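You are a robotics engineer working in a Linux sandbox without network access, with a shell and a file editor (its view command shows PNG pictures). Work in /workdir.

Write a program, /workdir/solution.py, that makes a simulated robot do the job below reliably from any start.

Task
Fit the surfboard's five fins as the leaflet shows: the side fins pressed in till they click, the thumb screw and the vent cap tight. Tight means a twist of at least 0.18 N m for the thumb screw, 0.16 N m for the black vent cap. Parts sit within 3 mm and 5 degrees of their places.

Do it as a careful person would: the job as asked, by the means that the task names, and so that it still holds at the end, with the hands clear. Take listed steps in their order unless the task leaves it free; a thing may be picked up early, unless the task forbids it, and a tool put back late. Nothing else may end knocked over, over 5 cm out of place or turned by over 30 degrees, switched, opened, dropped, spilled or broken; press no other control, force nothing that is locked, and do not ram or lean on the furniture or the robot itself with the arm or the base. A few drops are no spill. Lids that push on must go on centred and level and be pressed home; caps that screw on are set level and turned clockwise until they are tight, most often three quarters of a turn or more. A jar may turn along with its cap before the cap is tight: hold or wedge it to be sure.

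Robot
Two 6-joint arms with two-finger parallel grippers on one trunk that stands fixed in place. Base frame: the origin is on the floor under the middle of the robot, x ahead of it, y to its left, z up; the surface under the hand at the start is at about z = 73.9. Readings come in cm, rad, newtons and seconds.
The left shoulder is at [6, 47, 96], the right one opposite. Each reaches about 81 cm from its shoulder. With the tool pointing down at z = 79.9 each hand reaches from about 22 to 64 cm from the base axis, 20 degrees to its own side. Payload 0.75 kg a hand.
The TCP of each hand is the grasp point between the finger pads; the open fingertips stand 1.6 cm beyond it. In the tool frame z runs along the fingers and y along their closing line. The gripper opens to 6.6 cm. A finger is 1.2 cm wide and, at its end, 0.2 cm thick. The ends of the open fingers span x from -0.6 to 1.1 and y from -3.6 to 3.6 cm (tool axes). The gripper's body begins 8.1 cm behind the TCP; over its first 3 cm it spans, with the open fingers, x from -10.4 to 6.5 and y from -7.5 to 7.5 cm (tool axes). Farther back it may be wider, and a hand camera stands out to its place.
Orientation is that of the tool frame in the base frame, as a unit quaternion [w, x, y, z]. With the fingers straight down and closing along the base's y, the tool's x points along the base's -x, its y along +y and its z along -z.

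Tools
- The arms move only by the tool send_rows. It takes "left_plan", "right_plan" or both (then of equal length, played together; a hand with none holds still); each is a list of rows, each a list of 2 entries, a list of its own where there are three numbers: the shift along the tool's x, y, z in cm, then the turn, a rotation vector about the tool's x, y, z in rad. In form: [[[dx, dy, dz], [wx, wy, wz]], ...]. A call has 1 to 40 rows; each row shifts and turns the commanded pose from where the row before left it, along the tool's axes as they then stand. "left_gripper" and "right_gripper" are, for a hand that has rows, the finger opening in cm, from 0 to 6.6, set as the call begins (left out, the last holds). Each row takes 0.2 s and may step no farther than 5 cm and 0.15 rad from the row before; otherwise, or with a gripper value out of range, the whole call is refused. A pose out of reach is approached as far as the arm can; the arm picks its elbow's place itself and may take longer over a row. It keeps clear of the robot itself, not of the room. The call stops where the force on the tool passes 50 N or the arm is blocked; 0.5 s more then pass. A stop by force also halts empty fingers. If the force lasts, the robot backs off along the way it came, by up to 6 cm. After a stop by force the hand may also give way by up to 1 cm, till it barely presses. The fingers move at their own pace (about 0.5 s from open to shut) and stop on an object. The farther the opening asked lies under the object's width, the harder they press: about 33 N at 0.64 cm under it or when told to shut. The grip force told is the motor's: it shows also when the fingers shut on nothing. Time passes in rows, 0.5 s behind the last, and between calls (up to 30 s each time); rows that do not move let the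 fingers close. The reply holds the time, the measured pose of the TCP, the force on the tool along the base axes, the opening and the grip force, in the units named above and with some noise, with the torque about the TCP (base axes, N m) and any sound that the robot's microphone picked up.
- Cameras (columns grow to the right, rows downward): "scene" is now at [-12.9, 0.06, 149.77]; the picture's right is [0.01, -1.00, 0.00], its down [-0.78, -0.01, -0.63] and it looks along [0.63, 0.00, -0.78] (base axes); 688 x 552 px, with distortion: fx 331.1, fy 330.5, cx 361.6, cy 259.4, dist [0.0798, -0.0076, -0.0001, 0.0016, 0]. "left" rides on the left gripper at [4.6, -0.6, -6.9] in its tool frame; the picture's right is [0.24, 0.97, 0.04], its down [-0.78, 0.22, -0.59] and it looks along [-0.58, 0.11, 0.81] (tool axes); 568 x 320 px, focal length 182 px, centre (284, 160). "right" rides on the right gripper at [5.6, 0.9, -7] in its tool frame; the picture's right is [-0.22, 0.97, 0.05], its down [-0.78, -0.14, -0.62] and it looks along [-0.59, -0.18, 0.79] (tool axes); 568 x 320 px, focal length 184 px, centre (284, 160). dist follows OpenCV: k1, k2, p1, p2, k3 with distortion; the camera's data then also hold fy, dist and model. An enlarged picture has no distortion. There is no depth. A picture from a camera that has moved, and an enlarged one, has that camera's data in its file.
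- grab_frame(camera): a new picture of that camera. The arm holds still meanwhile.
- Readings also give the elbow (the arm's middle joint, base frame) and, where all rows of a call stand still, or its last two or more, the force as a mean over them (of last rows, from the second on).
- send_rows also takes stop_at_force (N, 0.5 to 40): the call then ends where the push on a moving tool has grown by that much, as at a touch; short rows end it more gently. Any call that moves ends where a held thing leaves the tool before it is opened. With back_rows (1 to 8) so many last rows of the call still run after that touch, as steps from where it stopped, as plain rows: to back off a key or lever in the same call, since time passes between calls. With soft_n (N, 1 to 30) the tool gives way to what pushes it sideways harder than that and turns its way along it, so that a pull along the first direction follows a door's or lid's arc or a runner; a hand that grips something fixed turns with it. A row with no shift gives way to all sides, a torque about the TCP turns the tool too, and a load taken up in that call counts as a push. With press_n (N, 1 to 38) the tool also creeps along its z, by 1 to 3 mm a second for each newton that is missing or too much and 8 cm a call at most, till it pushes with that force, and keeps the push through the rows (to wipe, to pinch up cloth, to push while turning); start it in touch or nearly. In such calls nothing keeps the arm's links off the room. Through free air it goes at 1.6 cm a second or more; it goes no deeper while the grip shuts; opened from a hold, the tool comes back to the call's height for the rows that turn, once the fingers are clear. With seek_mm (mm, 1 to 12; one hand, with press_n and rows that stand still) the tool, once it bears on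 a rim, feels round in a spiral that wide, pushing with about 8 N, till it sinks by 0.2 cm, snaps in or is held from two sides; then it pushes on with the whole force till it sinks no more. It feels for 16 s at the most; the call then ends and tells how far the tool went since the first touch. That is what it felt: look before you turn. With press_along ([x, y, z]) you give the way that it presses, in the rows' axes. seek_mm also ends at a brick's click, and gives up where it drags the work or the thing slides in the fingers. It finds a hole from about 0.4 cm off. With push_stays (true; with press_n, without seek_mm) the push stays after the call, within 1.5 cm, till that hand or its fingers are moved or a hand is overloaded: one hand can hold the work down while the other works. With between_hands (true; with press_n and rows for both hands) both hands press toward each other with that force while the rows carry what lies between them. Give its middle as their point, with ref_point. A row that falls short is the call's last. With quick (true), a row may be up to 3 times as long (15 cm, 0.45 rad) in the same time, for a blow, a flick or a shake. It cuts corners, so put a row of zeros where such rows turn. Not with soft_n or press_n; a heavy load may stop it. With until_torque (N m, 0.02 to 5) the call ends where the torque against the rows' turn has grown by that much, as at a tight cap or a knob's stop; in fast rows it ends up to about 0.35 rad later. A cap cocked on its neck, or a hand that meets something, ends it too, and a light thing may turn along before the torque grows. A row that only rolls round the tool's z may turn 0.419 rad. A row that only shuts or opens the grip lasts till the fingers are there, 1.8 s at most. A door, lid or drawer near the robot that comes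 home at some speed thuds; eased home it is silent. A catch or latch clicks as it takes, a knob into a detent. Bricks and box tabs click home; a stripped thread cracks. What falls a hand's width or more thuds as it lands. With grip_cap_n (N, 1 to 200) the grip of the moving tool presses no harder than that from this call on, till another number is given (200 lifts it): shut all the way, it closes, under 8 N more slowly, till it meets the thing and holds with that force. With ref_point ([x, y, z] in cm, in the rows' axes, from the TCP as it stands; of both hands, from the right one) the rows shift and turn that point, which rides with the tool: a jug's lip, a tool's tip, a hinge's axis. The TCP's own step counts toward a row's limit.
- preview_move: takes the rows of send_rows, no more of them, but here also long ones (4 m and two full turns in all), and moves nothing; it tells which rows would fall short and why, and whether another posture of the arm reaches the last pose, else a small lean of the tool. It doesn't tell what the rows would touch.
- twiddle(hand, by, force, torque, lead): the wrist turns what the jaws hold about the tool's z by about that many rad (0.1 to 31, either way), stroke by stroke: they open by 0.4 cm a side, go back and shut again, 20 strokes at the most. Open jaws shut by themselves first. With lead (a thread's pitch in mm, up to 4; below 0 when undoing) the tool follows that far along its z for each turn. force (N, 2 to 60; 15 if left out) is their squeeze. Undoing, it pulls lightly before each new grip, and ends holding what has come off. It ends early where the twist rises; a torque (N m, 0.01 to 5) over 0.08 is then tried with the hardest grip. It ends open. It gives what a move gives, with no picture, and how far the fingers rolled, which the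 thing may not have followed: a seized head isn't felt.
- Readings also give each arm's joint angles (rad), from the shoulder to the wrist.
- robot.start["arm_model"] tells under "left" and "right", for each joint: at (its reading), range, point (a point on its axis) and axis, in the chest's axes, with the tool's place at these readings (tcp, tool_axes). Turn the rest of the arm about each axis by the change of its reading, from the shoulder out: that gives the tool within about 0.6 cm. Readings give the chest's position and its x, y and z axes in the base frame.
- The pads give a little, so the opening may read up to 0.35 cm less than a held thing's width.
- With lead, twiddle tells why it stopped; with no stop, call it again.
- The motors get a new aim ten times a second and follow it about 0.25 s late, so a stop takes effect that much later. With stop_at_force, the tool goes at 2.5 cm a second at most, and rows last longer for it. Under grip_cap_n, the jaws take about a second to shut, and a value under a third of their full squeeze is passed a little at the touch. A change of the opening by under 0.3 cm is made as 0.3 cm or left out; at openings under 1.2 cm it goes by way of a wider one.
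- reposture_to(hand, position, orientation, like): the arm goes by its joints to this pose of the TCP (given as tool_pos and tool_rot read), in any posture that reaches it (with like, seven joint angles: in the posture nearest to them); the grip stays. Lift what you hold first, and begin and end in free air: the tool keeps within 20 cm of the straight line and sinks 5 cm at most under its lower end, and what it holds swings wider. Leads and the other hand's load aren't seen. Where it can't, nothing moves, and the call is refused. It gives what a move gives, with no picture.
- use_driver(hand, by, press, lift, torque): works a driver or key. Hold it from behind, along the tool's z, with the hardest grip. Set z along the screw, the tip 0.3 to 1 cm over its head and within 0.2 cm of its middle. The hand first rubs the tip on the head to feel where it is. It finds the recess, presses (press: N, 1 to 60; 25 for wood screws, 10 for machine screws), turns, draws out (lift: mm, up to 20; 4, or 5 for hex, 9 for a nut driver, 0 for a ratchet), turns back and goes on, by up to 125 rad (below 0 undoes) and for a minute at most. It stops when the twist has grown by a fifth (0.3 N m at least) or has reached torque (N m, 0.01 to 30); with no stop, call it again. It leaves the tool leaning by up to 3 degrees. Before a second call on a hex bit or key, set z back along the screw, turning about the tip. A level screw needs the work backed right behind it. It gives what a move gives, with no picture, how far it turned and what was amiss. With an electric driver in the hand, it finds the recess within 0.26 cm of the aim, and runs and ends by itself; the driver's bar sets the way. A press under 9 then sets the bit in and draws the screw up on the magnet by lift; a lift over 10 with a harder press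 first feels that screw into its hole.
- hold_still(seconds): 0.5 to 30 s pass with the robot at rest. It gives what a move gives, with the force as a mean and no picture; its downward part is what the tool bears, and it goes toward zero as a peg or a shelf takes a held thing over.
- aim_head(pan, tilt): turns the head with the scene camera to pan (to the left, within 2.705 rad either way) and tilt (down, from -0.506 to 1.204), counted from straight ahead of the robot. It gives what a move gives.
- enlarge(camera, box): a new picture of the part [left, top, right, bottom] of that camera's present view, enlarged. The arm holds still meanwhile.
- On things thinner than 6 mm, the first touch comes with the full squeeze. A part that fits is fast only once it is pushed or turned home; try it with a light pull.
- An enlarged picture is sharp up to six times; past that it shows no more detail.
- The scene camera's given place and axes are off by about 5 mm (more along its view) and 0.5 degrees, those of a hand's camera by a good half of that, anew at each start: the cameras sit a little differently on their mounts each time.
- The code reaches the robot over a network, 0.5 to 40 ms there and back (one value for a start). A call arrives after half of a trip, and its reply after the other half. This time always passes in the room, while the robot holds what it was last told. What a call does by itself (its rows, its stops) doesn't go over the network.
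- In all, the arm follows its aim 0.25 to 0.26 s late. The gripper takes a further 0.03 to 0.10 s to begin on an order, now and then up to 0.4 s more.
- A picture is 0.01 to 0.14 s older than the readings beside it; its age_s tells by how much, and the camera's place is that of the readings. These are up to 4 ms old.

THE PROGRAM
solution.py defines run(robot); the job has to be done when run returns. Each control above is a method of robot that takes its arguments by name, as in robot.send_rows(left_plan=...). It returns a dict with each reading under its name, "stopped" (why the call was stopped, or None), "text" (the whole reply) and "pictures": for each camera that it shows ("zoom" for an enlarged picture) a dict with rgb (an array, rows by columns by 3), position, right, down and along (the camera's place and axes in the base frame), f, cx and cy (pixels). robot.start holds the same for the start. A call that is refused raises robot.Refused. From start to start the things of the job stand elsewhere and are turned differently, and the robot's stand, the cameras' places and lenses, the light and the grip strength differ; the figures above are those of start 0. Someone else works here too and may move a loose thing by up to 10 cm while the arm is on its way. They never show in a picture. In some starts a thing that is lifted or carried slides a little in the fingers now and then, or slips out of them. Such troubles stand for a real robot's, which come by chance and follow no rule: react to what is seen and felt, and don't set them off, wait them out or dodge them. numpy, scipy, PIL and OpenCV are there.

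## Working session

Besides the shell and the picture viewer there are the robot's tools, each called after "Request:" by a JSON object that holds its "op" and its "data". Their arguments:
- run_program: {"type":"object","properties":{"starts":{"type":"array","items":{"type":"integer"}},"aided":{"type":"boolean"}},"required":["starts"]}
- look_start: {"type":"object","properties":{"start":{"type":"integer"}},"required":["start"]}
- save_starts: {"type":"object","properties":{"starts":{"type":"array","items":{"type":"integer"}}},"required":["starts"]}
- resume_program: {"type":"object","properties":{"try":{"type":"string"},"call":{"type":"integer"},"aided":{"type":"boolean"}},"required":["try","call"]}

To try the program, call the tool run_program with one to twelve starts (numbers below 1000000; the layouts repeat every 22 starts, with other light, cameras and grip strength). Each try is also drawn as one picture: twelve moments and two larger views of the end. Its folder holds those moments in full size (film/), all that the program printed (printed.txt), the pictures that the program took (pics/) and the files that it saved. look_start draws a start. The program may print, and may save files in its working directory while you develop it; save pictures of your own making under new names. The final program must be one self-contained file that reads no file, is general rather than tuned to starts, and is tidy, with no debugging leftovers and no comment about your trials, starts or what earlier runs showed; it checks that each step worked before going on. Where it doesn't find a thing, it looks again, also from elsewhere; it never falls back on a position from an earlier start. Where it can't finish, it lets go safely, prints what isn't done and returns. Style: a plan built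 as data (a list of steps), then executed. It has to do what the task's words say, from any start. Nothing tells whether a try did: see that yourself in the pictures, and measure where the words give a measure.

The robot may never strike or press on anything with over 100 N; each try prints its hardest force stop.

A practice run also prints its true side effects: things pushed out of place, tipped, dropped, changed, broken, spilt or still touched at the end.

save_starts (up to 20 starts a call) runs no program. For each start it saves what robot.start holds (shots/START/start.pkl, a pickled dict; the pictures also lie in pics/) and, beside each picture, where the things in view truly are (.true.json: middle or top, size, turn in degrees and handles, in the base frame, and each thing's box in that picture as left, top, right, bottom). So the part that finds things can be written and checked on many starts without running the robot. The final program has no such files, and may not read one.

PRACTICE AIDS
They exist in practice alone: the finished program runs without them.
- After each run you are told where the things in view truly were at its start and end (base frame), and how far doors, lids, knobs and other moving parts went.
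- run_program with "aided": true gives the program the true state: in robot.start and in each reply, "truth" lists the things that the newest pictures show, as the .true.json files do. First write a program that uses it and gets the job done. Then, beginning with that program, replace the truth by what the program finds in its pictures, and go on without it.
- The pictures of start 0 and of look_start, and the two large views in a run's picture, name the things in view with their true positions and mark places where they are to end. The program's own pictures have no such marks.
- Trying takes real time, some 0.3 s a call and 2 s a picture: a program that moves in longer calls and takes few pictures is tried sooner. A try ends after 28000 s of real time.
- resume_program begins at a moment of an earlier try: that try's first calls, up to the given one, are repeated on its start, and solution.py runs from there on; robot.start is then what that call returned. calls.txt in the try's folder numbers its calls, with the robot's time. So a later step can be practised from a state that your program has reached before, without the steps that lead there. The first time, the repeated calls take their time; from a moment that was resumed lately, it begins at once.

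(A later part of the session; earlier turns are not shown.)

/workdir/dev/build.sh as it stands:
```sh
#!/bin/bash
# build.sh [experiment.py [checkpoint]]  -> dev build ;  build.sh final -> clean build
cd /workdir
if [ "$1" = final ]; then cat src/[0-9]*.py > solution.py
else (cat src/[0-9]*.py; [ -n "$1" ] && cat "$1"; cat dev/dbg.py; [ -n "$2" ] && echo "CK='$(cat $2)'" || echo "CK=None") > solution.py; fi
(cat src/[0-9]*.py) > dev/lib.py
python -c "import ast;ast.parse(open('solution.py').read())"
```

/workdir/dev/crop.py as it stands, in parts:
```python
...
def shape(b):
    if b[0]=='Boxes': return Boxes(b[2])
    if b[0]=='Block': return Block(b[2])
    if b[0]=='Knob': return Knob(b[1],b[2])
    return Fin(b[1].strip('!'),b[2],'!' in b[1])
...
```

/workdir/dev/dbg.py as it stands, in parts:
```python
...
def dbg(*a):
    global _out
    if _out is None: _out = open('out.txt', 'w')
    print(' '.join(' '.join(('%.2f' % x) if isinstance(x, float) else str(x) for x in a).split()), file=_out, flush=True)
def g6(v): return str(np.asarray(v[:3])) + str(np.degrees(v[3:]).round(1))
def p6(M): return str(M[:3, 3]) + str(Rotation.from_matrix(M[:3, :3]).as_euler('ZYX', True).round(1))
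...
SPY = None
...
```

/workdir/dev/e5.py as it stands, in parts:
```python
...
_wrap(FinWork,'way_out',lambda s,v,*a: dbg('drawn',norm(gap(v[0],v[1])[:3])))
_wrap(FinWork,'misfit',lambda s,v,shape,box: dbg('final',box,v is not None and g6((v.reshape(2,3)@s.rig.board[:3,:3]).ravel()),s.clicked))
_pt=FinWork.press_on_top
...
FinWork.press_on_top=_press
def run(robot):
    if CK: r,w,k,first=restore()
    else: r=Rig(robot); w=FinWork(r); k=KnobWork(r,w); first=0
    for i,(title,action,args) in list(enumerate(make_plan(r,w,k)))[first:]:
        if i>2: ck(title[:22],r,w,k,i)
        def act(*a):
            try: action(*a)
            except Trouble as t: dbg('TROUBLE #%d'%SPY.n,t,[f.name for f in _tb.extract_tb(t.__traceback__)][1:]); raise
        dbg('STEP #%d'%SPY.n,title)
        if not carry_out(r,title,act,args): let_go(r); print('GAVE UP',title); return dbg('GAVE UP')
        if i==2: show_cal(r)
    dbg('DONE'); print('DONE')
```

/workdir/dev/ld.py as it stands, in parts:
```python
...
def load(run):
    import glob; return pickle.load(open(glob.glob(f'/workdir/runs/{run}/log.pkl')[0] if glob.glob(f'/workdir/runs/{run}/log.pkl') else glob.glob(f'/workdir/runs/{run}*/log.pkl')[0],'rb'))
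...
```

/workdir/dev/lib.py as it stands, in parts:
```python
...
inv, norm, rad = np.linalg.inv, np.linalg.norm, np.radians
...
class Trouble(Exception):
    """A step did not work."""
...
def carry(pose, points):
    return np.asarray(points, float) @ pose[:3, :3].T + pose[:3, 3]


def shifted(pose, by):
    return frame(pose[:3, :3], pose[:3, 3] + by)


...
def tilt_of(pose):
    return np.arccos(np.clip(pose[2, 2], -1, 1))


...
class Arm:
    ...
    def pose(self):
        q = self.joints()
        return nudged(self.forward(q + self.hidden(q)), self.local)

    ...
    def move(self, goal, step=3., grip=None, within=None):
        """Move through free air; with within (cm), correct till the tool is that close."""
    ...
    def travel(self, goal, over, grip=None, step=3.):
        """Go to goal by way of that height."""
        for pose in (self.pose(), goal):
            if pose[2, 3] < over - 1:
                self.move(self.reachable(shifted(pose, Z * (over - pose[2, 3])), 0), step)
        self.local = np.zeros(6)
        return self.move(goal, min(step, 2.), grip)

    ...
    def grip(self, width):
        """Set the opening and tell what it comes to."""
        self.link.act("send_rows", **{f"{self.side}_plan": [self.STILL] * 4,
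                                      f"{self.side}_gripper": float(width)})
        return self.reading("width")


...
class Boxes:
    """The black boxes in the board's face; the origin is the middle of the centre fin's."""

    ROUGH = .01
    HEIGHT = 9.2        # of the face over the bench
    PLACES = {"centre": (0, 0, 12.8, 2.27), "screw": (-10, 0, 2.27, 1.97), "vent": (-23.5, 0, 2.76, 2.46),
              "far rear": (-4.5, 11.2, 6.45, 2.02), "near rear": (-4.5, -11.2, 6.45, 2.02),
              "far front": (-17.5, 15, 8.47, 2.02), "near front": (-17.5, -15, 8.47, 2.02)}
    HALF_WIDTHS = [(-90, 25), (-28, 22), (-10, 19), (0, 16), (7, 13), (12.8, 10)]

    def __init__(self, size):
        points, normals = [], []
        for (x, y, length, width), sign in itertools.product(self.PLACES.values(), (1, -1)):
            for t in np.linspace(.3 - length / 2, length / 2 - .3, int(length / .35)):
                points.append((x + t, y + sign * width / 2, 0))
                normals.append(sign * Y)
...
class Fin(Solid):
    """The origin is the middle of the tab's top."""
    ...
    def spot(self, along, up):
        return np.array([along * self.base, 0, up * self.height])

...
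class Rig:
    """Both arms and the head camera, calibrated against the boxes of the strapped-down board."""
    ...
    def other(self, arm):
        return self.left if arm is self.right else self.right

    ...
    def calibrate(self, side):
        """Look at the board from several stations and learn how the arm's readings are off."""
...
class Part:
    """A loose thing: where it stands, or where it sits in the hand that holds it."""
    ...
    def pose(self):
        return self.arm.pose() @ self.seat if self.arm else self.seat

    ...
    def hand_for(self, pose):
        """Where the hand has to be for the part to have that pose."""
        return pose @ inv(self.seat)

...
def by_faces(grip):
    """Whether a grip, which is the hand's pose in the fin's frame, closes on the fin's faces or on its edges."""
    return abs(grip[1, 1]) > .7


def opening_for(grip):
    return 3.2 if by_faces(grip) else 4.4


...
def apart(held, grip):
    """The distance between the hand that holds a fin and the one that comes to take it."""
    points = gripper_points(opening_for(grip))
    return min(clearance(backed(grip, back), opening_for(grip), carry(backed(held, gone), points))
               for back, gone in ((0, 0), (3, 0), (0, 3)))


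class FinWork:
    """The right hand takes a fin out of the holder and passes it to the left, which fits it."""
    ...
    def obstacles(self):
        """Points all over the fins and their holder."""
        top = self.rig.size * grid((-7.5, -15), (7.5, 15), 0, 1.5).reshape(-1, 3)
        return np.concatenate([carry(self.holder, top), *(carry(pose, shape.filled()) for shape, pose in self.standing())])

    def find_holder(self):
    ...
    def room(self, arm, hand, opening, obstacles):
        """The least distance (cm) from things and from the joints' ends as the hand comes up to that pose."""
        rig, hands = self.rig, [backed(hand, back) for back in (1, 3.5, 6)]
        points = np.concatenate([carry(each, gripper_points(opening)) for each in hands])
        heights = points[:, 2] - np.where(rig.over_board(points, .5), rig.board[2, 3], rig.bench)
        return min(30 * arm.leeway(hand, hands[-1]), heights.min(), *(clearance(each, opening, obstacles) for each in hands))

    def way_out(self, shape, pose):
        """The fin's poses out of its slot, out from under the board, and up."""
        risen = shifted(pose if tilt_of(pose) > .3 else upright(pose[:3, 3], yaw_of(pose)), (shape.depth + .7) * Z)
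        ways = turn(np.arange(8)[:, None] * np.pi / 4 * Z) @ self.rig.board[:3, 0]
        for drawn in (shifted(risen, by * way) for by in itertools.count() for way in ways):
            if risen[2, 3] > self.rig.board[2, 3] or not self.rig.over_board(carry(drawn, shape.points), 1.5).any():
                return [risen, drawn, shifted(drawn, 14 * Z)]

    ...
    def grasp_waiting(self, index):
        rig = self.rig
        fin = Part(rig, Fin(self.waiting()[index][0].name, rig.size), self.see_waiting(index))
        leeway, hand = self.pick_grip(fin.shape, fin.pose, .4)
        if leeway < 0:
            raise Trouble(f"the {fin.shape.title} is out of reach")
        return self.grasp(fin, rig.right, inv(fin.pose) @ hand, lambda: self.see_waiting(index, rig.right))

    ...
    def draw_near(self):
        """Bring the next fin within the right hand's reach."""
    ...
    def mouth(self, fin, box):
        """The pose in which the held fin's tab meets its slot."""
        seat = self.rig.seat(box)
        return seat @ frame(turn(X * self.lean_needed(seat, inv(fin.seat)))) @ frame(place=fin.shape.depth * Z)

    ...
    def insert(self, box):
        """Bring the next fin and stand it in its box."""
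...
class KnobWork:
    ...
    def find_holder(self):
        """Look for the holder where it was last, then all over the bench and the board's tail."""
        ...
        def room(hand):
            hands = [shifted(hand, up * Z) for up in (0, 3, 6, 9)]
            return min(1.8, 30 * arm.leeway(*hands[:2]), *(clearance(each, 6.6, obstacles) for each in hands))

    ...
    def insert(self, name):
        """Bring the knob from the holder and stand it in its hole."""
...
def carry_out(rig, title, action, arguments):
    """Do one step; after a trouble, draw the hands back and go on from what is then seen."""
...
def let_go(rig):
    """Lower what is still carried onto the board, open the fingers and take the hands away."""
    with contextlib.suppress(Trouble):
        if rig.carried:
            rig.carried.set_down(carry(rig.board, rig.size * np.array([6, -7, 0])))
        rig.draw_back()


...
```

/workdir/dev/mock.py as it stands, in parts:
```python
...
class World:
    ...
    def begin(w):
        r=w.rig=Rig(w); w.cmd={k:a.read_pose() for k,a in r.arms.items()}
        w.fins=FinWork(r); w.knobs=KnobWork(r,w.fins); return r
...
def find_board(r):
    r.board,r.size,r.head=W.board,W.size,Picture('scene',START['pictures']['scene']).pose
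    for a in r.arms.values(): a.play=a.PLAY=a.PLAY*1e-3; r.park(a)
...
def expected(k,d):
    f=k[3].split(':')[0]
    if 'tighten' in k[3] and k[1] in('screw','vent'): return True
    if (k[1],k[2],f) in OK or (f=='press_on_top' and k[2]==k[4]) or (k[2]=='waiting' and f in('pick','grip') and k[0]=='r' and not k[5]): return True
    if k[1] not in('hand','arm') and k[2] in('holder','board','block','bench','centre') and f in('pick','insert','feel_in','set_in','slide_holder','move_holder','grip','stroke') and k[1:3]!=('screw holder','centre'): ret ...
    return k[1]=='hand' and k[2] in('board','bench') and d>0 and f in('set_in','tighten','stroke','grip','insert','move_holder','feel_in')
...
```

```bash
cd /workdir/dev && cat > d2.py <<'E'
import mock,sys,time
from mock import *
BOX=["centre","far rear", "near rear", "far front", "near front"]
ALL=pickle.load(open('fallen0.pkl','rb'))+pickle.load(open('fallen1.pkl','rb'))
info=[]
_g=FinWork.grasp
def grasp(s,fin,arm,grip,see):
    h=fin.pose@grip; info.append('%s %s down%.0f room%.1f t%.0f'%(arm.side[0],'F' if by_faces(grip) else 'E',np.degrees(np.arccos(-h[2,2])),s.room(arm,h,opening_for(grip),s.obstacles()),time.time()-T0)); return _g(s,fin,arm,grip,see)
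FinWork.grasp=grasp
_m=FinWork.meeting
def meeting(s,fin,grip):
    p=_m(s,fin,grip); o=s.obstacles(); info.append('[ap%.1f %.1f %.1f]'%(apart(inv(fin.seat),grip),s.room(fin.arm,fin.hand_for(p),3,o),s.room(s.rig.other(fin.arm),p@grip,3,o))); return p
FinWork.meeting=meeting
FinWork.misfit=lambda s,a,b:None
sel=sys.argv[1:]
for i,D in enumerate(ALL):
    if not(str(i) in sel or 'm%d'%(i%2) in sel): continue
    W=mock.W=World(int(D['run'])); W.thick=0; W.board,W.size,W.holder=D['board'],D['size'],D['holder']; W.bench=W.board[2,3]-9.2*W.size; W.block[2,3]=W.bench+2.4*W.size
    r=W.begin(); r.find_board(); f=W.fins; f.holder=W.holder; k=BOX.index(D['box'])
    f.fitted={b:Fin(n,W.size,True) for b,(n,_) in zip(BOX[:k],FinWork.ROW[::-1])}
    f.taken=Part(r,Fin(D['name'],W.size),D['pose']); FinWork.find_fallen=lambda s,a,b:D['pose']
    info.clear(); end='ok'; T0=time.time()
    try: f.insert(D['box'])
    except Trouble as t: end=str(t)[-12:]
    P=carry(D['pose'],f.taken.shape.points if f.taken else f.fitted[D['box']].points)
    bad={}
    for kk,d in W.worst.items():
        if not expected(kk,d) and d<.2: key=' '.join([*kk[:3],kk[3].split(':')[0]]); bad[key]=min(d,bad.get(key,9))
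    print(i,D['box'][:6],D['mode'][0],'tilt%.0f z%.0f'%(np.degrees(tilt_of(D['pose'])),P[:,2].min()-W.bench),P.mean(0)[:2].astype(int),end,*info,'; '.join('%s %.1f'%x for x in bad.items()),flush=True)
E
(python d2.py m0 > o0.txt 2>&1 &  python d2.py m1 > o1.txt 2>&1; wait); sort -n o0.txt o1.txt | cut -c1-260
```

```text
0 centre d tilt90 z8 [40 23] ok l E down3 room1.0 t2 [ap7.8 18.2 5.6] [ap3.4 6.7 12.2] l hand board grasp -0.0; l hand board grip -0.1
1 far re d tilt0 z9 [58 27] ok l F down35 room3.5 t11 
2 near r d tilt61 z7 [38 23] ok l F down23 room2.5 t9 [ap4.7 10.8 3.9] [ap2.0 2.9 4.1] 
3 far fr l tilt10 z3 [36  2] ok l F down25 room2.3 t7 
4 near f l tilt2 z3 [31  1] ok l F down35 room4.5 t9 
5 centre l tilt1 z3 [60 -7] ok r F down45 room1.3 t1 [ap3.9 16.3 16.6] 
6 far re l tilt0 z3 [54 -9] ok r F down25 room3.1 t1 [ap1.2 13.7 10.1] 
7 near r l tilt3 z3 [ 49 -10] ok r F down24 room1.3 t1 [ap1.2 13.7 10.1] 
8 far fr d tilt11 z9 [64 33] ok l E down77 room0.8 t2 [ap6.5 4.7 12.1] [ap2.8 2.5 7.0] 
9 centre d tilt91 z9 [56 19] out of reach 
10 centre l tilt7 z3 [59 -7] ok r F down38 room2.2 t1 [ap4.5 15.3 16.3] 
11 far re l tilt47 z4 [49 -7] ok r F down88 room0.3 t1 [ap2.0 10.1 8.2] r hand waiting pick -0.3; r yellow waiting pick 0.1
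12 far fr l tilt3 z3 [40 -8] ok l F down35 room1.3 t4 
13 near f l tilt13 z3 [33 -8] ok l F down35 room5.6 t6 
14 far re l tilt10 z3 [49 -3] ok r F down27 room4.8 t1 [ap1.4 11.1 9.6] 
15 near r d tilt75 z9 [37 16] ok l F down0 room2.6 t18 [ap3.1 4.6 4.8] [ap2.0 5.0 7.0] 
16 far fr l tilt0 z4 [36 -1] ok l F down35 room2.4 t6 
17 centre d tilt67 z7 [48 17] ok l F down2 room3.3 t5 [ap4.7 7.3 8.4] [ap3.4 3.4 12.1] 
18 far re l tilt2 z2 [48 -7] ok r F down25 room2.9 t1 [ap1.2 13.9 10.1] 
19 far fr l tilt103 z-0 [ 39 -14] out of reach 
20 near f l tilt2 z3 [32 -8] ok l F down35 room4.8 t7 
21 centre l tilt7 z3 [ 59 -10] ok r F down28 room5.7 t1 [ap3.9 14.5 16.6] 
22 far re l tilt2 z3 [ 52 -10] ok r F down15 room3.3 t1 [ap1.1 11.4 11.2] 
23 near r d tilt0 z10 [41 18] ok l F down35 room3.9 t12 
24 far fr l tilt1 z3 [ 40 -10] ok l F down35 room1.5 t2 
25 near f l tilt2 z3 [ 34 -10] ok l F down34 room3.8 t5 
26 far re l tilt1 z3 [55 -8] ok r F down25 room3.0 t1 [ap1.3 13.2 10.3] 
27 near r l tilt1 z3 [49 -6] ok r F down25 room1.7 t1 [ap1.3 13.2 10.3] 
28 far fr d tilt90 z0 [82 30] out of reach 
29 near f d tilt90 z9 [36 21] ok l E down0 room1.1 t2 [ap5.5 5.6 13.8] [ap2.8 2.8 2.8] l hand board grasp 0.1; l orange near rear pick 0.2
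30 far re l tilt2 z3 [ 53 -10] ok r F down25 room2.8 t1 [ap1.4 13.1 10.5] 
31 near r l tilt93 z3 [ 50 -11] ok r E down4 room1.3 t1 [ap1.3 7.1 8.0] r hand holder grasp 0.1; r hand holder grip 0.1
32 far fr d tilt90 z9 [59 24] ok l E down13 room0.3 t1 [ap6.7 4.5 7.2] [ap3.0 5.5 7.1] l hand far rear grasp 0.1; l hand board grasp -0.1; l hand far rear grip 0.1; l hand board grip -0.1
33 far re l tilt5 z4 [47 -5] ok r F down27 room2.7 t2 [ap1.3 11.8 9.6] 
34 near r d tilt90 z9 [42 18] out of reach 
35 near f l tilt2 z2 [ 31 -10] ok l F down36 room4.5 t5 
```

```bash
cd /workdir/dev && python - <<'E'
s=open('e5.py').read()
head=s[:s.index('def run(robot)')]
extra='''def _gr(s,fin,arm,grip,see,f=FinWork.grasp):
    if s.taken:
        h=fin.pose@grip; T=min((t for t in SPY.truth if fin.shape.name in t['name']),key=lambda t:norm(t['centre']-carry(fin.pose,fin.shape.spot(.1,.4))),default=None) if SPY.truth else None; p=fin.shape.points
        dbg('FALLEN',p6(fin.pose),T and (carry(fin.pose,(p.min(0)+p.max(0))/2)-T['centre']),arm.side,'F' if by_faces(grip) else 'E',np.degrees(np.arccos(-h[2,2])),s.room(arm,h,opening_for(grip),s.obstacles()))
    return f(s,fin,arm,grip,see)
FinWork.grasp=_gr
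'''
s=s.replace("g6((v.reshape(2,3)@s.rig.board[:3,:3]).ravel())","g6(v)")
if '_gr(' not in s: s=s.replace('def run(robot)',extra+'def run(robot)')
open('e5.py','w').write(s)
head=s[:s.index('def run(robot)')]
open('e9.py','w').write(head+'''MODE=[None]
def _pick(s,wanted,f=FinWork.pick):
    if MODE[0]!='lift': return f(s,wanted)
    MODE[0]=None; s.find_holder(); s.draw_near(); fin=s.grasp_waiting(-1); arm=fin.arm; s.rig.carried=s.taken=fin
    risen,drawn,high=map(fin.hand_for,s.way_out(fin.shape,fin.pose)); arm.move(risen,.4,within=.3); arm.move(drawn,1.); arm.move(shifted(drawn,RNG.uniform(3,8)*Z),2.)
    arm.grip(2.); arm.grip(0); raise Trouble('DROP lift')
def _setin(s,fin,box,f=FinWork.set_in):
    if MODE[0]!='descent': return f(s,fin,box)
    MODE[0]=None; arm=fin.arm; hand=fin.hand_for(s.mouth(fin,box)); arm.travel(shifted(hand,RNG.uniform(4,8)*Z),hand[2,3]+15*s.rig.size)
    arm.grip(2.); arm.grip(0); raise Trouble('DROP descent')
FinWork.pick=_pick; FinWork.set_in=_setin
def run(robot):
    global RNG
    r=Rig(robot); w=FinWork(r); r.find_board(); r.calibrate('left'); r.calibrate('right')
    RNG=np.random.default_rng(int(abs(robot.start['left_tool_pos'][0])*1e4))
    for box in ("centre","far rear", "near rear", "far front", "near front"):
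        MODE[0]=RNG.choice(['lift','descent',None],p=(.4,.45,.15))
        for action,args in ((w.insert,(box,)),(w.press_home,(box,box!='centre'))):
            def act(*a):
                try: action(*a)
                except Trouble as t: dbg('TROUBLE #%d'%SPY.n,t,[f.name for f in _tb.extract_tb(t.__traceback__)][1:]); raise
            dbg('STEP #%d'%SPY.n,box,action.__name__)
            if not carry_out(r,box,act,args): let_go(r); print('GAVE UP',box); return dbg('GAVE UP')
    dbg('DONE'); print('DONE')
''')
E
cd .. && dev/build.sh dev/e9.py
```

```text
(no output)
```

Request:
{"op": "run_program", "data": {"starts": [0,1,2,3,4,6,7,8,9,10], "aided": true}}

```text
start 0: the program ran to its end; ended at 312 s after 193 calls; force stops 0; side effects: none; picture: runs/035_start0/film.png
truly, at the start (base frame, cm): red centre fin middle [54.3, 4.2, 81.8], turned -90.0 degrees; orange fin middle [31.4, 2.2, 80.9], turned -90.0 degrees; orange fin middle [37.0, 2.2, 80.9], turned -90.0 degrees; yellow fin middle [42.6, 2.5, 79.6], turned -90.0 degrees; yellow fin middle [48.2, 2.5, 79.6], turned -90.0 degrees; thumb screw middle [29.5, -14.4, 76.4], turned -139.0 degrees; black vent cap middle [34.9, -12.8, 76.4], turned 54.0 degrees; screw holder middle [32.2, -13.6, 75.0], turned -73.0 degrees; fin holder middle [42.6, 3.4, 75.1], turned -90.0 degrees
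truly, at the end (base frame, cm): red centre fin middle [26.6, 18.1, 74.7], turned -72.0 degrees; orange fin middle [31.3, 2.1, 80.9], turned -89.0 degrees; orange fin middle [37.0, 2.2, 80.9], turned -90.0 degrees; yellow fin middle [42.6, 2.5, 79.6], turned -90.0 degrees; yellow fin middle [48.2, 2.5, 79.6], turned -90.0 degrees; thumb screw middle [29.5, -14.4, 76.4], turned -139.0 degrees; black vent cap middle [34.9, -12.8, 76.4], turned 54.0 degrees; screw holder middle [32.2, -13.6, 75.0], turned -73.0 degrees
centre: DROP descent
centre: the left hand does not hold the red fin
centre: the left hand does not hold the red fin
centre: the left hand does not hold the red fin
GAVE UP centre

start 1: the program ran to its end; ended at 856 s after 565 calls; force stops 0; side effects: fin big b was dropped, not set down; picture: runs/035_start1/film.png
truly, at the start (base frame, cm): red centre fin middle [54.8, -4.9, 81.4], turned -89.0 degrees; orange fin middle [31.9, -7.3, 80.4], turned -89.0 degrees; orange fin middle [37.5, -7.2, 80.4], turned -89.0 degrees; yellow fin middle [43.1, -6.8, 79.2], turned -89.0 degrees; yellow fin middle [48.8, -6.7, 79.2], turned -89.0 degrees; thumb screw middle [48.5, -23.2, 75.9], turned -1.0 degrees; black vent cap middle [53.1, -20.0, 75.9], turned 69.0 degrees; fin holder middle [43.1, -5.9, 74.7], turned -89.0 degrees; screw holder middle [50.8, -21.6, 74.6], turned -55.0 degrees
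truly, at the end (base frame, cm): red centre fin middle [49.1, 21.1, 87.4], turned -88.0 degrees; orange fin middle [28.0, 9.9, 73.8], turned 41.0 degrees; orange fin middle [62.5, 36.1, 86.5], turned -88.0 degrees; yellow fin middle [38.5, 23.2, 85.2], turned -88.0 degrees; yellow fin middle [59.5, 24.0, 85.2], turned -88.0 degrees; thumb screw middle [48.5, -23.2, 75.9], turned -1.0 degrees; black vent cap middle [53.1, -20.0, 75.9], turned 69.0 degrees; screw holder middle [50.8, -21.6, 74.6], turned -55.0 degrees
centre: DROP lift
far rear: DROP lift
near rear: DROP lift
far front: DROP descent
near front: DROP descent
near front: the orange fin is lost
near front: the orange fin is lost
near front: the orange fin is lost
GAVE UP near front

start 2: the program ran to its end; ended at 934 s after 625 calls; force stops 0; side effects: none; picture: runs/035_start2/film.png
truly, at the start (base frame, cm): red centre fin middle [60.5, -6.5, 82.2], turned -86.0 degrees; orange fin middle [37.5, -10.0, 81.2], turned -86.0 degrees; orange fin middle [43.2, -9.7, 81.2], turned -86.0 degrees; yellow fin middle [48.8, -9.0, 80.0], turned -87.0 degrees; yellow fin middle [54.5, -8.6, 80.0], turned -86.0 degrees; thumb screw middle [37.4, -24.3, 76.7], turned -58.0 degrees; black vent cap middle [42.7, -26.5, 76.7], turned -79.0 degrees; screw holder middle [40.1, -25.4, 75.4], turned -113.0 degrees; fin holder middle [48.7, -8.1, 75.5], turned -86.0 degrees
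truly, at the end (base frame, cm): red centre fin middle [49.4, 19.7, 88.3], turned -89.0 degrees; orange fin middle [34.9, 33.8, 87.3], turned -88.0 degrees; orange fin middle [63.3, 34.5, 87.3], turned -89.0 degrees; yellow fin middle [38.8, 21.9, 86.1], turned -89.0 degrees; yellow fin middle [60.0, 22.4, 86.1], turned -88.0 degrees; thumb screw middle [37.4, -24.1, 76.7], turned -56.0 degrees; black vent cap middle [42.7, -26.5, 76.7], turned -78.0 degrees; screw holder middle [40.0, -25.4, 75.4], turned -113.0 degrees
centre: DROP descent
far rear: DROP descent
near rear: DROP lift
near rear: the yellow fin lies out of reach
near rear: the yellow fin lies out of reach
far front: DROP lift
near front: DROP lift
DONE

start 3: the program ran to its end; ended at 338 s after 210 calls; force stops 0; side effects: none; picture: runs/035_start3/film.png
truly, at the start (base frame, cm): red centre fin middle [59.4, -8.5, 82.2], turned -94.0 degrees; orange fin middle [34.5, -8.8, 81.2], turned -94.0 degrees; orange fin middle [40.6, -9.2, 81.2], turned -94.0 degrees; yellow fin middle [46.6, -9.4, 79.8], turned -94.0 degrees; yellow fin middle [52.7, -9.8, 79.8], turned -94.0 degrees; thumb screw middle [32.6, -23.1, 76.3], turned -63.0 degrees; black vent cap middle [38.5, -24.4, 76.3], turned -124.0 degrees; screw holder middle [35.6, -23.7, 74.9], turned -102.0 degrees; fin holder middle [46.7, -8.4, 75.0], turned -94.0 degrees
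truly, at the end (base frame, cm): red centre fin middle [30.7, 3.7, 75.8], turned 7.0 degrees; orange fin middle [34.5, -9.2, 81.2], turned -93.0 degrees; orange fin middle [41.6, -9.7, 81.2], turned -94.0 degrees; yellow fin middle [46.6, -9.6, 79.8], turned -94.0 degrees; yellow fin middle [52.7, -10.0, 79.8], turned -94.0 degrees; thumb screw middle [32.6, -23.1, 76.3], turned -63.0 degrees; black vent cap middle [38.5, -24.4, 76.3], turned -124.0 degrees; screw holder middle [35.6, -23.7, 74.9], turned -102.0 degrees
centre: DROP descent
centre: the left hand does not hold the red fin
centre: the right hand does not hold the red fin
centre: the right hand does not hold the red fin
GAVE UP centre

start 4: the program ran to its end; ended at 449 s after 286 calls; force stops 0; side effects: fin holder was pushed out of place; picture: runs/035_start4/film.png
truly, at the start (base frame, cm): red centre fin middle [59.9, -1.1, 81.7], turned -70.0 degrees; orange fin middle [37.1, -11.6, 80.7], turned -70.0 degrees; orange fin middle [42.9, -9.5, 80.7], turned -70.0 degrees; yellow fin middle [48.5, -7.2, 79.3], turned -70.0 degrees; yellow fin middle [54.3, -5.1, 79.3], turned -70.0 degrees; thumb screw middle [42.1, -28.6, 75.7], turned -75.0 degrees; black vent cap middle [48.1, -29.6, 75.7], turned 87.0 degrees; fin holder middle [48.2, -6.2, 74.4], turned -70.0 degrees; screw holder middle [45.1, -29.1, 74.3], turned -100.0 degrees
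truly, at the end (base frame, cm): red centre fin middle [50.6, 16.2, 88.2], turned -92.0 degrees; orange fin middle [28.1, -14.8, 80.7], turned -71.0 degrees; orange fin middle [34.0, -12.7, 80.7], turned -71.0 degrees; yellow fin middle [39.6, -10.4, 79.3], turned -71.0 degrees; yellow fin middle [74.6, 19.1, 73.4], turned -144.0 degrees; thumb screw middle [42.1, -28.6, 75.7], turned -75.0 degrees; black vent cap middle [48.1, -29.6, 75.7], turned 87.0 degrees; screw holder middle [45.1, -29.1, 74.3], turned -100.0 degrees
centre: DROP descent
far rear: DROP descent
far rear: the yellow fin lies out of reach
far rear: the yellow fin lies out of reach
far rear: the yellow fin lies out of reach
GAVE UP far rear

start 6: the program ran to its end; ended at 763 s after 524 calls; force stops 0; side effects: none; picture: runs/035_start6/film.png
truly, at the start (base frame, cm): red centre fin middle [61.5, -5.2, 83.9], turned -88.0 degrees; orange fin middle [35.7, -8.4, 82.8], turned -88.0 degrees; orange fin middle [42.1, -8.2, 82.8], turned -88.0 degrees; yellow fin middle [48.4, -7.6, 81.4], turned -88.0 degrees; yellow fin middle [54.7, -7.4, 81.4], turned -88.0 degrees; thumb screw middle [54.7, -26.0, 77.7], turned -73.0 degrees; black vent cap middle [60.6, -28.3, 77.7], turned -154.0 degrees; fin holder middle [48.4, -6.6, 76.4], turned -88.0 degrees; screw holder middle [57.6, -27.1, 76.2], turned -111.0 degrees
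truly, at the end (base frame, cm): red centre fin middle [51.5, 17.6, 90.7], turned -88.0 degrees; orange fin middle [35.2, 33.3, 89.6], turned -88.0 degrees; orange fin middle [66.9, 34.2, 89.6], turned -88.0 degrees; yellow fin middle [39.6, 20.0, 88.2], turned -88.0 degrees; yellow fin middle [63.2, 20.7, 88.2], turned -88.0 degrees; thumb screw middle [54.7, -26.0, 77.7], turned -73.0 degrees; black vent cap middle [60.6, -28.3, 77.7], turned -154.0 degrees
centre: DROP lift
near rear: DROP lift
far front: DROP lift
DONE

start 7: the program ran to its end; ended at 637 s after 392 calls; force stops 0; side effects: fin small a on the floor; picture: runs/035_start7/film.png
truly, at the start (base frame, cm): red centre fin middle [60.4, -10.7, 82.7], turned -106.0 degrees; orange fin middle [36.2, -6.1, 81.6], turned -106.0 degrees; orange fin middle [42.0, -7.7, 81.6], turned -106.0 degrees; yellow fin middle [47.8, -9.0, 80.3], turned -106.0 degrees; yellow fin middle [53.6, -10.7, 80.3], turned -106.0 degrees; thumb screw middle [47.2, -23.7, 76.8], turned 169.0 degrees; black vent cap middle [53.1, -24.8, 76.8], turned 167.0 degrees; screw holder middle [50.2, -24.3, 75.4], turned -101.0 degrees; fin holder middle [48.1, -8.1, 75.5], turned -106.0 degrees
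truly, at the end (base frame, cm): red centre fin middle [51.3, 16.0, 89.1], turned -90.0 degrees; orange fin middle [36.2, -6.2, 81.6], turned -106.0 degrees; orange fin middle [42.0, -7.7, 81.6], turned -106.0 degrees; yellow fin middle [62.5, 18.8, 86.7], turned -90.0 degrees; thumb screw middle [47.2, -23.7, 76.8], turned 169.0 degrees; black vent cap middle [53.1, -24.8, 76.8], turned 167.0 degrees; screw holder middle [50.2, -24.3, 75.4], turned -101.0 degrees
centre: DROP lift
far rear: DROP lift
near rear: DROP descent
near rear: the yellow fin is lost
near rear: the yellow fin is not to be seen where it fell
near rear: the yellow fin is not to be seen where it fell
GAVE UP near rear

start 8: the program ran to its end; ended at 516 s after 350 calls; force stops 0; side effects: none; picture: runs/035_start8/film.png
truly, at the start (base frame, cm): red centre fin middle [58.3, -10.2, 82.6], turned -103.0 degrees; orange fin middle [33.2, -6.8, 81.5], turned -103.0 degrees; orange fin middle [39.2, -8.1, 81.5], turned -103.0 degrees; yellow fin middle [45.3, -9.2, 80.1], turned -103.0 degrees; yellow fin middle [51.3, -10.6, 80.1], turned -103.0 degrees; thumb screw middle [39.7, -25.3, 76.5], turned -10.0 degrees; black vent cap middle [45.2, -28.3, 76.5], turned -110.0 degrees; screw holder middle [42.5, -26.8, 75.1], turned -119.0 degrees; fin holder middle [45.5, -8.2, 75.2], turned -103.0 degrees; leaflet middle [74.0, -16.6, 87.8], turned -95.0 degrees
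truly, at the end (base frame, cm): red centre fin middle [50.9, 18.5, 89.2], turned -94.0 degrees; orange fin middle [33.2, -6.8, 81.5], turned -103.0 degrees; orange fin middle [38.2, -7.9, 81.5], turned -103.0 degrees; yellow fin middle [42.0, -8.5, 79.8], turned -103.0 degrees; yellow fin middle [62.6, 20.4, 86.7], turned -94.0 degrees; thumb screw middle [39.7, -25.3, 76.5], turned -10.0 degrees; black vent cap middle [45.2, -28.3, 76.5], turned -110.0 degrees; screw holder middle [42.5, -26.8, 75.1], turned -119.0 degrees
far rear: DROP lift
near rear: DROP lift
near rear: the yellow fin lies out of reach
near rear: the yellow fin lies out of reach
near rear: the yellow fin lies out of reach
GAVE UP near rear

start 9: the program ran to its end; ended at 675 s after 456 calls; force stops 0; side effects: none; picture: runs/035_start9/film.png
truly, at the start (base frame, cm): red centre fin middle [55.2, -2.9, 82.1], turned -111.0 degrees; orange fin middle [31.8, 3.9, 81.1], turned -111.0 degrees; orange fin middle [37.4, 1.7, 81.1], turned -111.0 degrees; yellow fin middle [43.0, -0.1, 79.8], turned -111.0 degrees; yellow fin middle [48.5, -2.3, 79.8], turned -111.0 degrees; thumb screw middle [51.8, -26.5, 76.4], turned 115.0 degrees; black vent cap middle [56.6, -23.0, 76.4], turned 94.0 degrees; fin holder middle [43.4, 0.8, 75.1], turned -111.0 degrees; screw holder middle [54.2, -24.8, 75.0], turned -53.0 degrees
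truly, at the end (base frame, cm): red centre fin middle [48.3, 21.6, 88.5], turned -84.0 degrees; orange fin middle [31.9, 4.0, 81.1], turned -111.0 degrees; orange fin middle [84.2, 36.9, 74.1], turned -88.0 degrees; yellow fin middle [37.0, 23.0, 86.2], turned -84.0 degrees; yellow fin middle [59.0, 25.4, 86.2], turned -83.0 degrees; thumb screw middle [51.8, -26.5, 76.4], turned 115.0 degrees; black vent cap middle [56.6, -23.0, 76.4], turned 94.0 degrees; screw holder middle [54.2, -24.8, 75.0], turned -53.0 degrees
centre: DROP lift
far rear: DROP lift
near rear: DROP descent
far front: DROP descent
far front: the orange fin lies out of reach
far front: the orange fin lies out of reach
far front: the orange fin lies out of reach
GAVE UP far front

start 10: the program ran to its end; ended at 888 s after 628 calls; force stops 0; side effects: none; picture: runs/035_start10/film.png
truly, at the start (base frame, cm): red centre fin middle [60.9, -4.4, 82.4], turned -86.0 degrees; orange fin middle [35.7, -8.2, 81.3], turned -86.0 degrees; orange fin middle [41.9, -7.8, 81.3], turned -86.0 degrees; yellow fin middle [48.1, -7.1, 79.9], turned -86.0 degrees; yellow fin middle [54.3, -6.7, 79.9], turned -86.0 degrees; thumb screw middle [45.0, -27.1, 76.3], turned 153.0 degrees; black vent cap middle [50.5, -30.0, 76.3], turned 155.0 degrees; screw holder middle [47.8, -28.5, 74.9], turned -119.0 degrees; fin holder middle [48.0, -6.0, 75.0], turned -86.0 degrees
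truly, at the end (base frame, cm): red centre fin middle [52.3, 18.2, 89.0], turned -89.0 degrees; orange fin middle [36.6, 33.9, 88.0], turned -89.0 degrees; orange fin middle [67.7, 34.4, 88.0], turned -89.0 degrees; yellow fin middle [40.7, 20.8, 86.6], turned -89.0 degrees; yellow fin middle [64.0, 21.2, 86.6], turned -89.0 degrees; thumb screw middle [45.0, -27.1, 76.3], turned 153.0 degrees; black vent cap middle [50.5, -30.0, 76.3], turned 155.0 degrees; screw holder middle [47.8, -28.5, 74.9], turned -119.0 degrees
centre: DROP lift
far rear: DROP lift
far rear: something has slipped out of the right hand
near rear: DROP lift
DONE
```

```bash
cd /workdir/runs && for d in 035_start{0,1,2,3,4,6,7,8,9,10}; do echo "== $d"; grep -E '^(TROUBLE|FALLEN|final|Traceback|GAVE)' $d/out.txt | sed -E "s/\['insert.*//; s/TROUBLE //" | cut -c1-120 | paste -sd'|' ; done
```

```text
== 035_start0
#88 DROP descent |final centre False False|FALLEN [44.29 22.89 83.59][-74.2 2.5 90.2] [-0.35 0.05 0.61] left E 2.48 1.03|#119 the left hand does not hold the red fin |final centre False False|FALLEN [40.8 21.76 83.91][-63.5 0.3 95.8] [-0.41 0.03 0.67] left E 5.78 4.21|#146 the left hand does not hold the red fin |final centre False False|FALLEN [31.74 19.02 75.33][-71.7 2.6 89.8] [-0.27 0.04 0.68] left E 9.86 1.09|#178 the left hand does not hold the red fin |GAVE UP
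== 035_start1
#70 DROP lift |final centre False False|FALLEN [55.4 -5.74 76.06][-84.2 -0.2 5.9] [-0.04 -0.1 0.08] right F 15.88 4.34|final centre [0.03 0. 0.1 ][0.8 0.1 0.4] False|#180 DROP lift |final far rear False False|FALLEN [49.02 -6.07 76.03][-88.2 -1.1 4.1] [ 0.02 -0.23 0.07] right F 24.18 2.63|final far rear [0.02 0. 0.02][0.4 0.2 0.1] True|#291 DROP lift |final near rear False True|FALLEN [43.15 -6.27 76.58][-90. -3.8 6.4] [-0.31 -0.18 0.65] right F 61.37 1.07|final near rear [0.02 0. 0.05][0.2 0.1 0.1] True|#411 DROP descent |final far front [0.05 0. 0.18][0.1 0. 0.2] False|final far front [0.05 0. 0.18][0.1 0. 0.2] False|final far front [0.01 0. 0.01][0.2 0. 0.1] True|#482 DROP descent |final near front False False|#504 the orange fin is lost |final near front False False|#526 the orange fin is lost |final near front False False|#549 the orange fin is lost |GAVE UP
== 035_start2
#101 DROP descent |final centre False False|FALLEN [49.79 18.03 86.69][-91.1 71.2 -1.6] [ 0.35 -0.62 0.11] left F 3.86 5.54|final centre [0.09 0. 0.11][1.3 0.3 0.5] False|#245 DROP descent |final far rear [0.09 0.01 0.08][2.5 0.5 0. ] False|final far rear [0.09 0.01 0.08][2.5 0.5 0. ] False|final far rear [0. 0. 0.01][0.7 0.2 0. ] True|#299 DROP lift |final near rear False True|#314 the yellow fin lies out of reach |final near rear False True|#329 the yellow fin lies out of reach |final near rear False True|FALLEN [48.35 -8.82 77.43][-84.7 -0.6 47.3] [ 0.25 -0.64 -0.04] right F 79.31 0.01|final near rear [0. 0. 0.01][0.5 0.3 0. ] True|#442 DROP lift |final far front False True|FALLEN [44.16 -6.98 76.73][-90.6 0.4 3.8] [ 0.44 -0.85 0.05] left F 34.76 1.42|final far front [0.04 0. 0.03][0.7 0.1 0.1] True|#546 DROP lift |final near front False True|FALLEN [38.42 -6.78 76.67][-94. -2.9 4.1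] [ 0.43 -0.86 0.05] right F 22.42 8.11|final near front [0.04 0. 0.04][0.1 0.1 0.2] True
== 035_start3
#93 DROP descent |final centre False False|FALLEN [49.71 11.8 83.61][-65.1 2.3 90.3] [ 0.09 -0.42 0.12] left E 10.39 0.99|#124 the left hand does not hold the red fin |final centre False False|FALLEN [47.88 8.6 83.63][-69.2 2.3 91.3] [ 0.06 -0.49 0.14] right E 2.64 3.93|#155 the right hand does not hold the red fin |final centre False False|FALLEN [29.58 10.07 74.94][ 9.2 -0.3 77.9] [-0.24 -0.54 0.56] right E 11.29 1.92|#195 the right hand does not hold the red fin |GAVE UP
== 035_start4
#112 DROP descent |final centre False False|FALLEN [50.48 14.37 83.46][-92.2 -5.9 0. ] [-0.06 0.12 -0.05] left F 40.86 6.96|final centre [0.11 0. 0.12][1.3 0.4 0.3] False|#222 DROP descent |final far rear False False|#238 the yellow fin lies out of reach |final far rear False False|#254 the yellow fin lies out of reach |final far rear False False|#270 the yellow fin lies out of reach |GAVE UP
== 035_start6
#96 DROP lift |final centre False False|FALLEN [59.63 -8.23 78.88][-87.3 -6.7 -0.3] [ 0.48 1.36 -0.24] right F 38.35 1.90|final centre [0.06 0. 0.12][1.3 0.3 0.4] False|final far rear [0.05 0. 0.09][1.5 0.3 0.1] True|#275 DROP lift |final near rear False True|FALLEN [46.94 -6.38 77.87][-89.4 -3.2 6. ] [0.57 0.88 0.13] right F 22.57 1.11|final near rear [0.02 0. 0.05][0.2 0.1 0. ] True|#372 DROP lift |final far front False True|FALLEN [40.82 -6.54 77.53][-89.2 -2.2 3.4] [ 0.84 0.68 -0.2 ] right F 4.37 3.19|final far front [0.02 0. 0.05][0.1 0. 0.1] True|final near front [0.03 0. 0.04][0.1 0. 0. ] True
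== 035_start7
#67 DROP lift |final centre False False|FALLEN [ 60.42 -11.07 76.98][-105.2 0.2 -0.2] [0.28 0.3 0.1 ] right F 15.18 4.56|final centre [0.01 0. 0.13][1.1 0.2 0.3] False|#171 DROP lift |final far rear False False|FALLEN [53.99 -9.49 77.22][-105. -0.3 1.3] [-0.03 0.3 0.37] right F 24.73 2.85|final far rear [0.05 0. 0.09][1.6 0.4 0. ] True|#300 DROP descent |final near rear False False|#322 the yellow fin is lost |final near rear False False|FALLEN [50.2 9.86 84.46][ 37.8 42.5 -64.1] [-12.83 -5.42 -1.79] right F 61.59 1.05|#348 the yellow fin is not to be seen where it fell |final near rear False False|FALLEN [47.87 7.22 87.28][ 41.5 38.9 -61. ] [-15.28 -8.12 1.26] right F 65.83 2.23|#375 the yellow fin is not to be seen where it fell |GAVE UP
== 035_start8
final centre [0.05 0.01 0.12][1.1 0.1 0.3] False|#167 DROP lift |final far rear False False|FALLEN [51.56 -8.81 76.63][-102.3 0.4 8.4] [0.03 0.69 0.03] right F 26.65 1.67|final far rear [0.01 0. 0.01][0.5 0.1 0.1] True|#280 DROP lift |final near rear False True|#296 the yellow fin lies out of reach |final near rear False True|#318 the yellow fin lies out of reach |final near rear False True|#334 the yellow fin lies out of reach |GAVE UP
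== 035_start9
#74 DROP lift |final centre False False|FALLEN [55.52 -4.1 76.53][-110.1 0.3 1. ] [ 0.54 -0.52 0.19] right F 15.29 4.66|final centre [0.03 0. 0.08][1.3 0.4 0.3] False|#188 DROP lift |final far rear False False|FALLEN [49.22 -1.89 76.79][-112.7 0.1 0.7] [ 0.3 -0.57 0.4 ] right F 25.11 2.84|final far rear [0.04 0. 0.1 ][1.7 0.4 0.1] True|#326 DROP descent |final near rear [0.02 0. 0.17][0.1 0.3 0. ] False|final near rear [0.02 0. 0.18][0. 0.3 0. ] False|final near rear [0.01 0. 0.03][0.2 0.3 0. ] True|#392 DROP descent |final far front False False|#408 the orange fin lies out of reach |final far front False False|#424 the orange fin lies out of reach |final far front False False|#440 the orange fin lies out of reach |GAVE UP
== 035_start10
#95 DROP lift |final centre False False|FALLEN [58.62 -7.49 77.88][-87.6 -6.7 -0.4] [0.49 0.07 0.34] right F 38.28 3.33|final centre [0.07 0. 0.14][1.3 0.4 0.3] False|#190 DROP lift |final far rear False False|FALLEN [52.58 -6.58 76.97][-88.7 -3.5 6.5] [ 0.7 -0.19 0.66] right F 13.18 2.74|#222 something has slipped out of the right hand |final far rear False False|FALLEN [52.1 -7.69 77.97][-88.2 -16.1 0.9] [0.54 0.02 0.38] right F 8.93 3.98|final far rear [0.1 0.01 0.08][3.3 0.6 0.1] False|final far rear [0.06 0. 0.1 ][1.8 0.3 0.1] True|#355 DROP lift |final near rear False True|FALLEN [46.2 -6.83 77.15][-89.2 -3.8 6.2] [ 0.52 -0.21 0.85] right F 61.40 1.11|final near rear [0.02 0. 0.07][0.2 0.2 0.2] True|final far front [0.12 0.01 0.08][2.3 0.2 0.1] False|final far front [0.02 0. 0.07][0.1 0.1 0.3] True|final near front [0.01 0.01 0.03][0.2 0. 0.3] True
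```

```bash
cd /workdir/dev && cat show.py | head -40; grep -n -A8 FALLEN ../runs/035_start0/out.txt | head -24 | cut -c1-200; sed -n 108,120p ../runs/035_start0/calls.txt | cut -c1-100
```

```text
from ld import *
import sys
# show.py run cols scale fit-indices...   (no indices: list the fits)
L=load(sys.argv[1]); F=L['fits']
def shape(b):
    if b[0]=='Boxes': return Boxes(b[2])
    if b[0]=='Block': return Block(b[2])
    if b[0]=='Knob': return Knob(b[1],b[2])
    return Fin(b[1].strip('!'),b[2],'!' in b[1])
if __name__=='__main__':
  if len(sys.argv)<4:
    lo,hi=map(int,sys.argv[2].split('-')) if len(sys.argv)>2 else (0,9999)
    for i,f in enumerate(F):
        if lo<=f['n']<=hi: print(i,'#%d'%f['n'],[p[1][0] for p in f['pics']],[(b[1] or b[0],{k[0]:round(float(v),2) for k,v in b[6].items()}) for b in f['bodies']])
  else:
    ims=[]
    for a in sys.argv[4:]:
        if a[0]=='#': p=pic(L,int(a[1:])); im=p.rgb.astype(np.uint8); cv2.putText(im,a,(3,16),0,.6,(255,0,255),2); ims.append(im); continue
        first=a.endswith('s'); i=int(a.rstrip('s')); f=F[i]
        for n,cam,before,after in f['pics']:
            im=draw(pic(L,n,before if first else after),[Body(shape(b),b[3] if first else b[4]) for b in f['bodies']],f['reaches'][0 if first else -1]); cv2.putText(im,'%s #%d'%(a,n),(3,16),0,.6,(255,0,255),2); ims.append(im)
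    save('a.png',ims,int(sys.argv[2]),float(sys.argv[3]))
9:FALLEN [44.29 22.89 83.59][-74.2 2.5 90.2] [-0.35 0.05 0.61] left E 2.48 1.03
10-TROUBLE #119 the left hand does not hold the red fin ['insert', '_pick', 'pick', 'grasp_fallen', '_gr', 'grasp', 'g', 'clasp', 'check_hold']
11-final centre False False
12:FALLEN [40.8 21.76 83.91][-63.5 0.3 95.8] [-0.41 0.03 0.67] left E 5.78 4.21
13-TROUBLE #146 the left hand does not hold the red fin ['insert', '_pick', 'pick', 'grasp_fallen', '_gr', 'grasp', 'g', 'clasp', 'check_hold']
14-final centre False False
15:FALLEN [31.74 19.02 75.33][-71.7 2.6 89.8] [-0.27 0.04 0.68] left E 9.86 1.09
16-#177 send_rows ["left hand out of reach, approached as far as the arm can: row 2 (row 2: the arm would meet the robot's body; short by 0.4 cm and 0.0 rad)"]
17-TROUBLE #178 the left hand does not hold the red fin ['insert', '_pick', 'pick', 'grasp_fallen', '_gr', 'grasp', 'g', 'clasp', 'check_hold']
18-GAVE UP
19-cpu 42.64
108 166.8 s grab_frame
109 167.9 s send_rows
110 168.8 s send_rows
111 169.8 s send_rows
112 170.5 s send_rows
113 170.5 s enlarge
114 170.6 s grab_frame
115 172.7 s send_rows
116 173.4 s send_rows
117 174.2 s send_rows
118 174.9 s send_rows
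119 176.4 s send_rows
120 177.6 s send_rows
```

```bash
cd /workdir/dev && python show.py 035_start0 113-115; python show.py 035_start3 117-121; python - <<'E'
from ld import *
L=load('035_start0')
for n in range(115,122): r=L['log'][n-1][2]; print(n,np.round(r['left_tool_pos'],2),r['left_width'],r['left_contact_force'])
E
i=$(python show.py 035_start0 113-115 | tail -1 | cut -d' ' -f1); python show.py 035_start0 2 1 $i
```

```text
55 #114 ['s', 'l'] [('red', {'s': 0.76, 'l': 0.64}), ('Boxes', {'s': 0.36, 'l': 0.29})]
50 #117 ['s', 'l'] [('red', {'s': 0.75, 'l': 0.35}), ('Boxes', {'s': 0.36, 'l': 0.0})]
115 [36.09 12.91 84.44] 4.41 [-2.3, 1.3, 8.2]
116 [36.1  12.87 84.42] 4.41 [-2.2, 3.3, 11.9]
117 [36.09 12.86 84.41] 4.41 [-1.5, 1.9, 11.4]
118 [36.04 12.83 84.33] 4.41 [-0.7, 1.3, 12.4]
119 [35.51 12.69 83.63] 0.0 [0.9, -0.7, 3.7]
120 [35.55 12.59 83.6 ] 0.0 [-0.6, -0.3, 1.3]
121 [35.54 12.3  88.1 ] 0.0 [-0.6, 0.9, -3.1]
```

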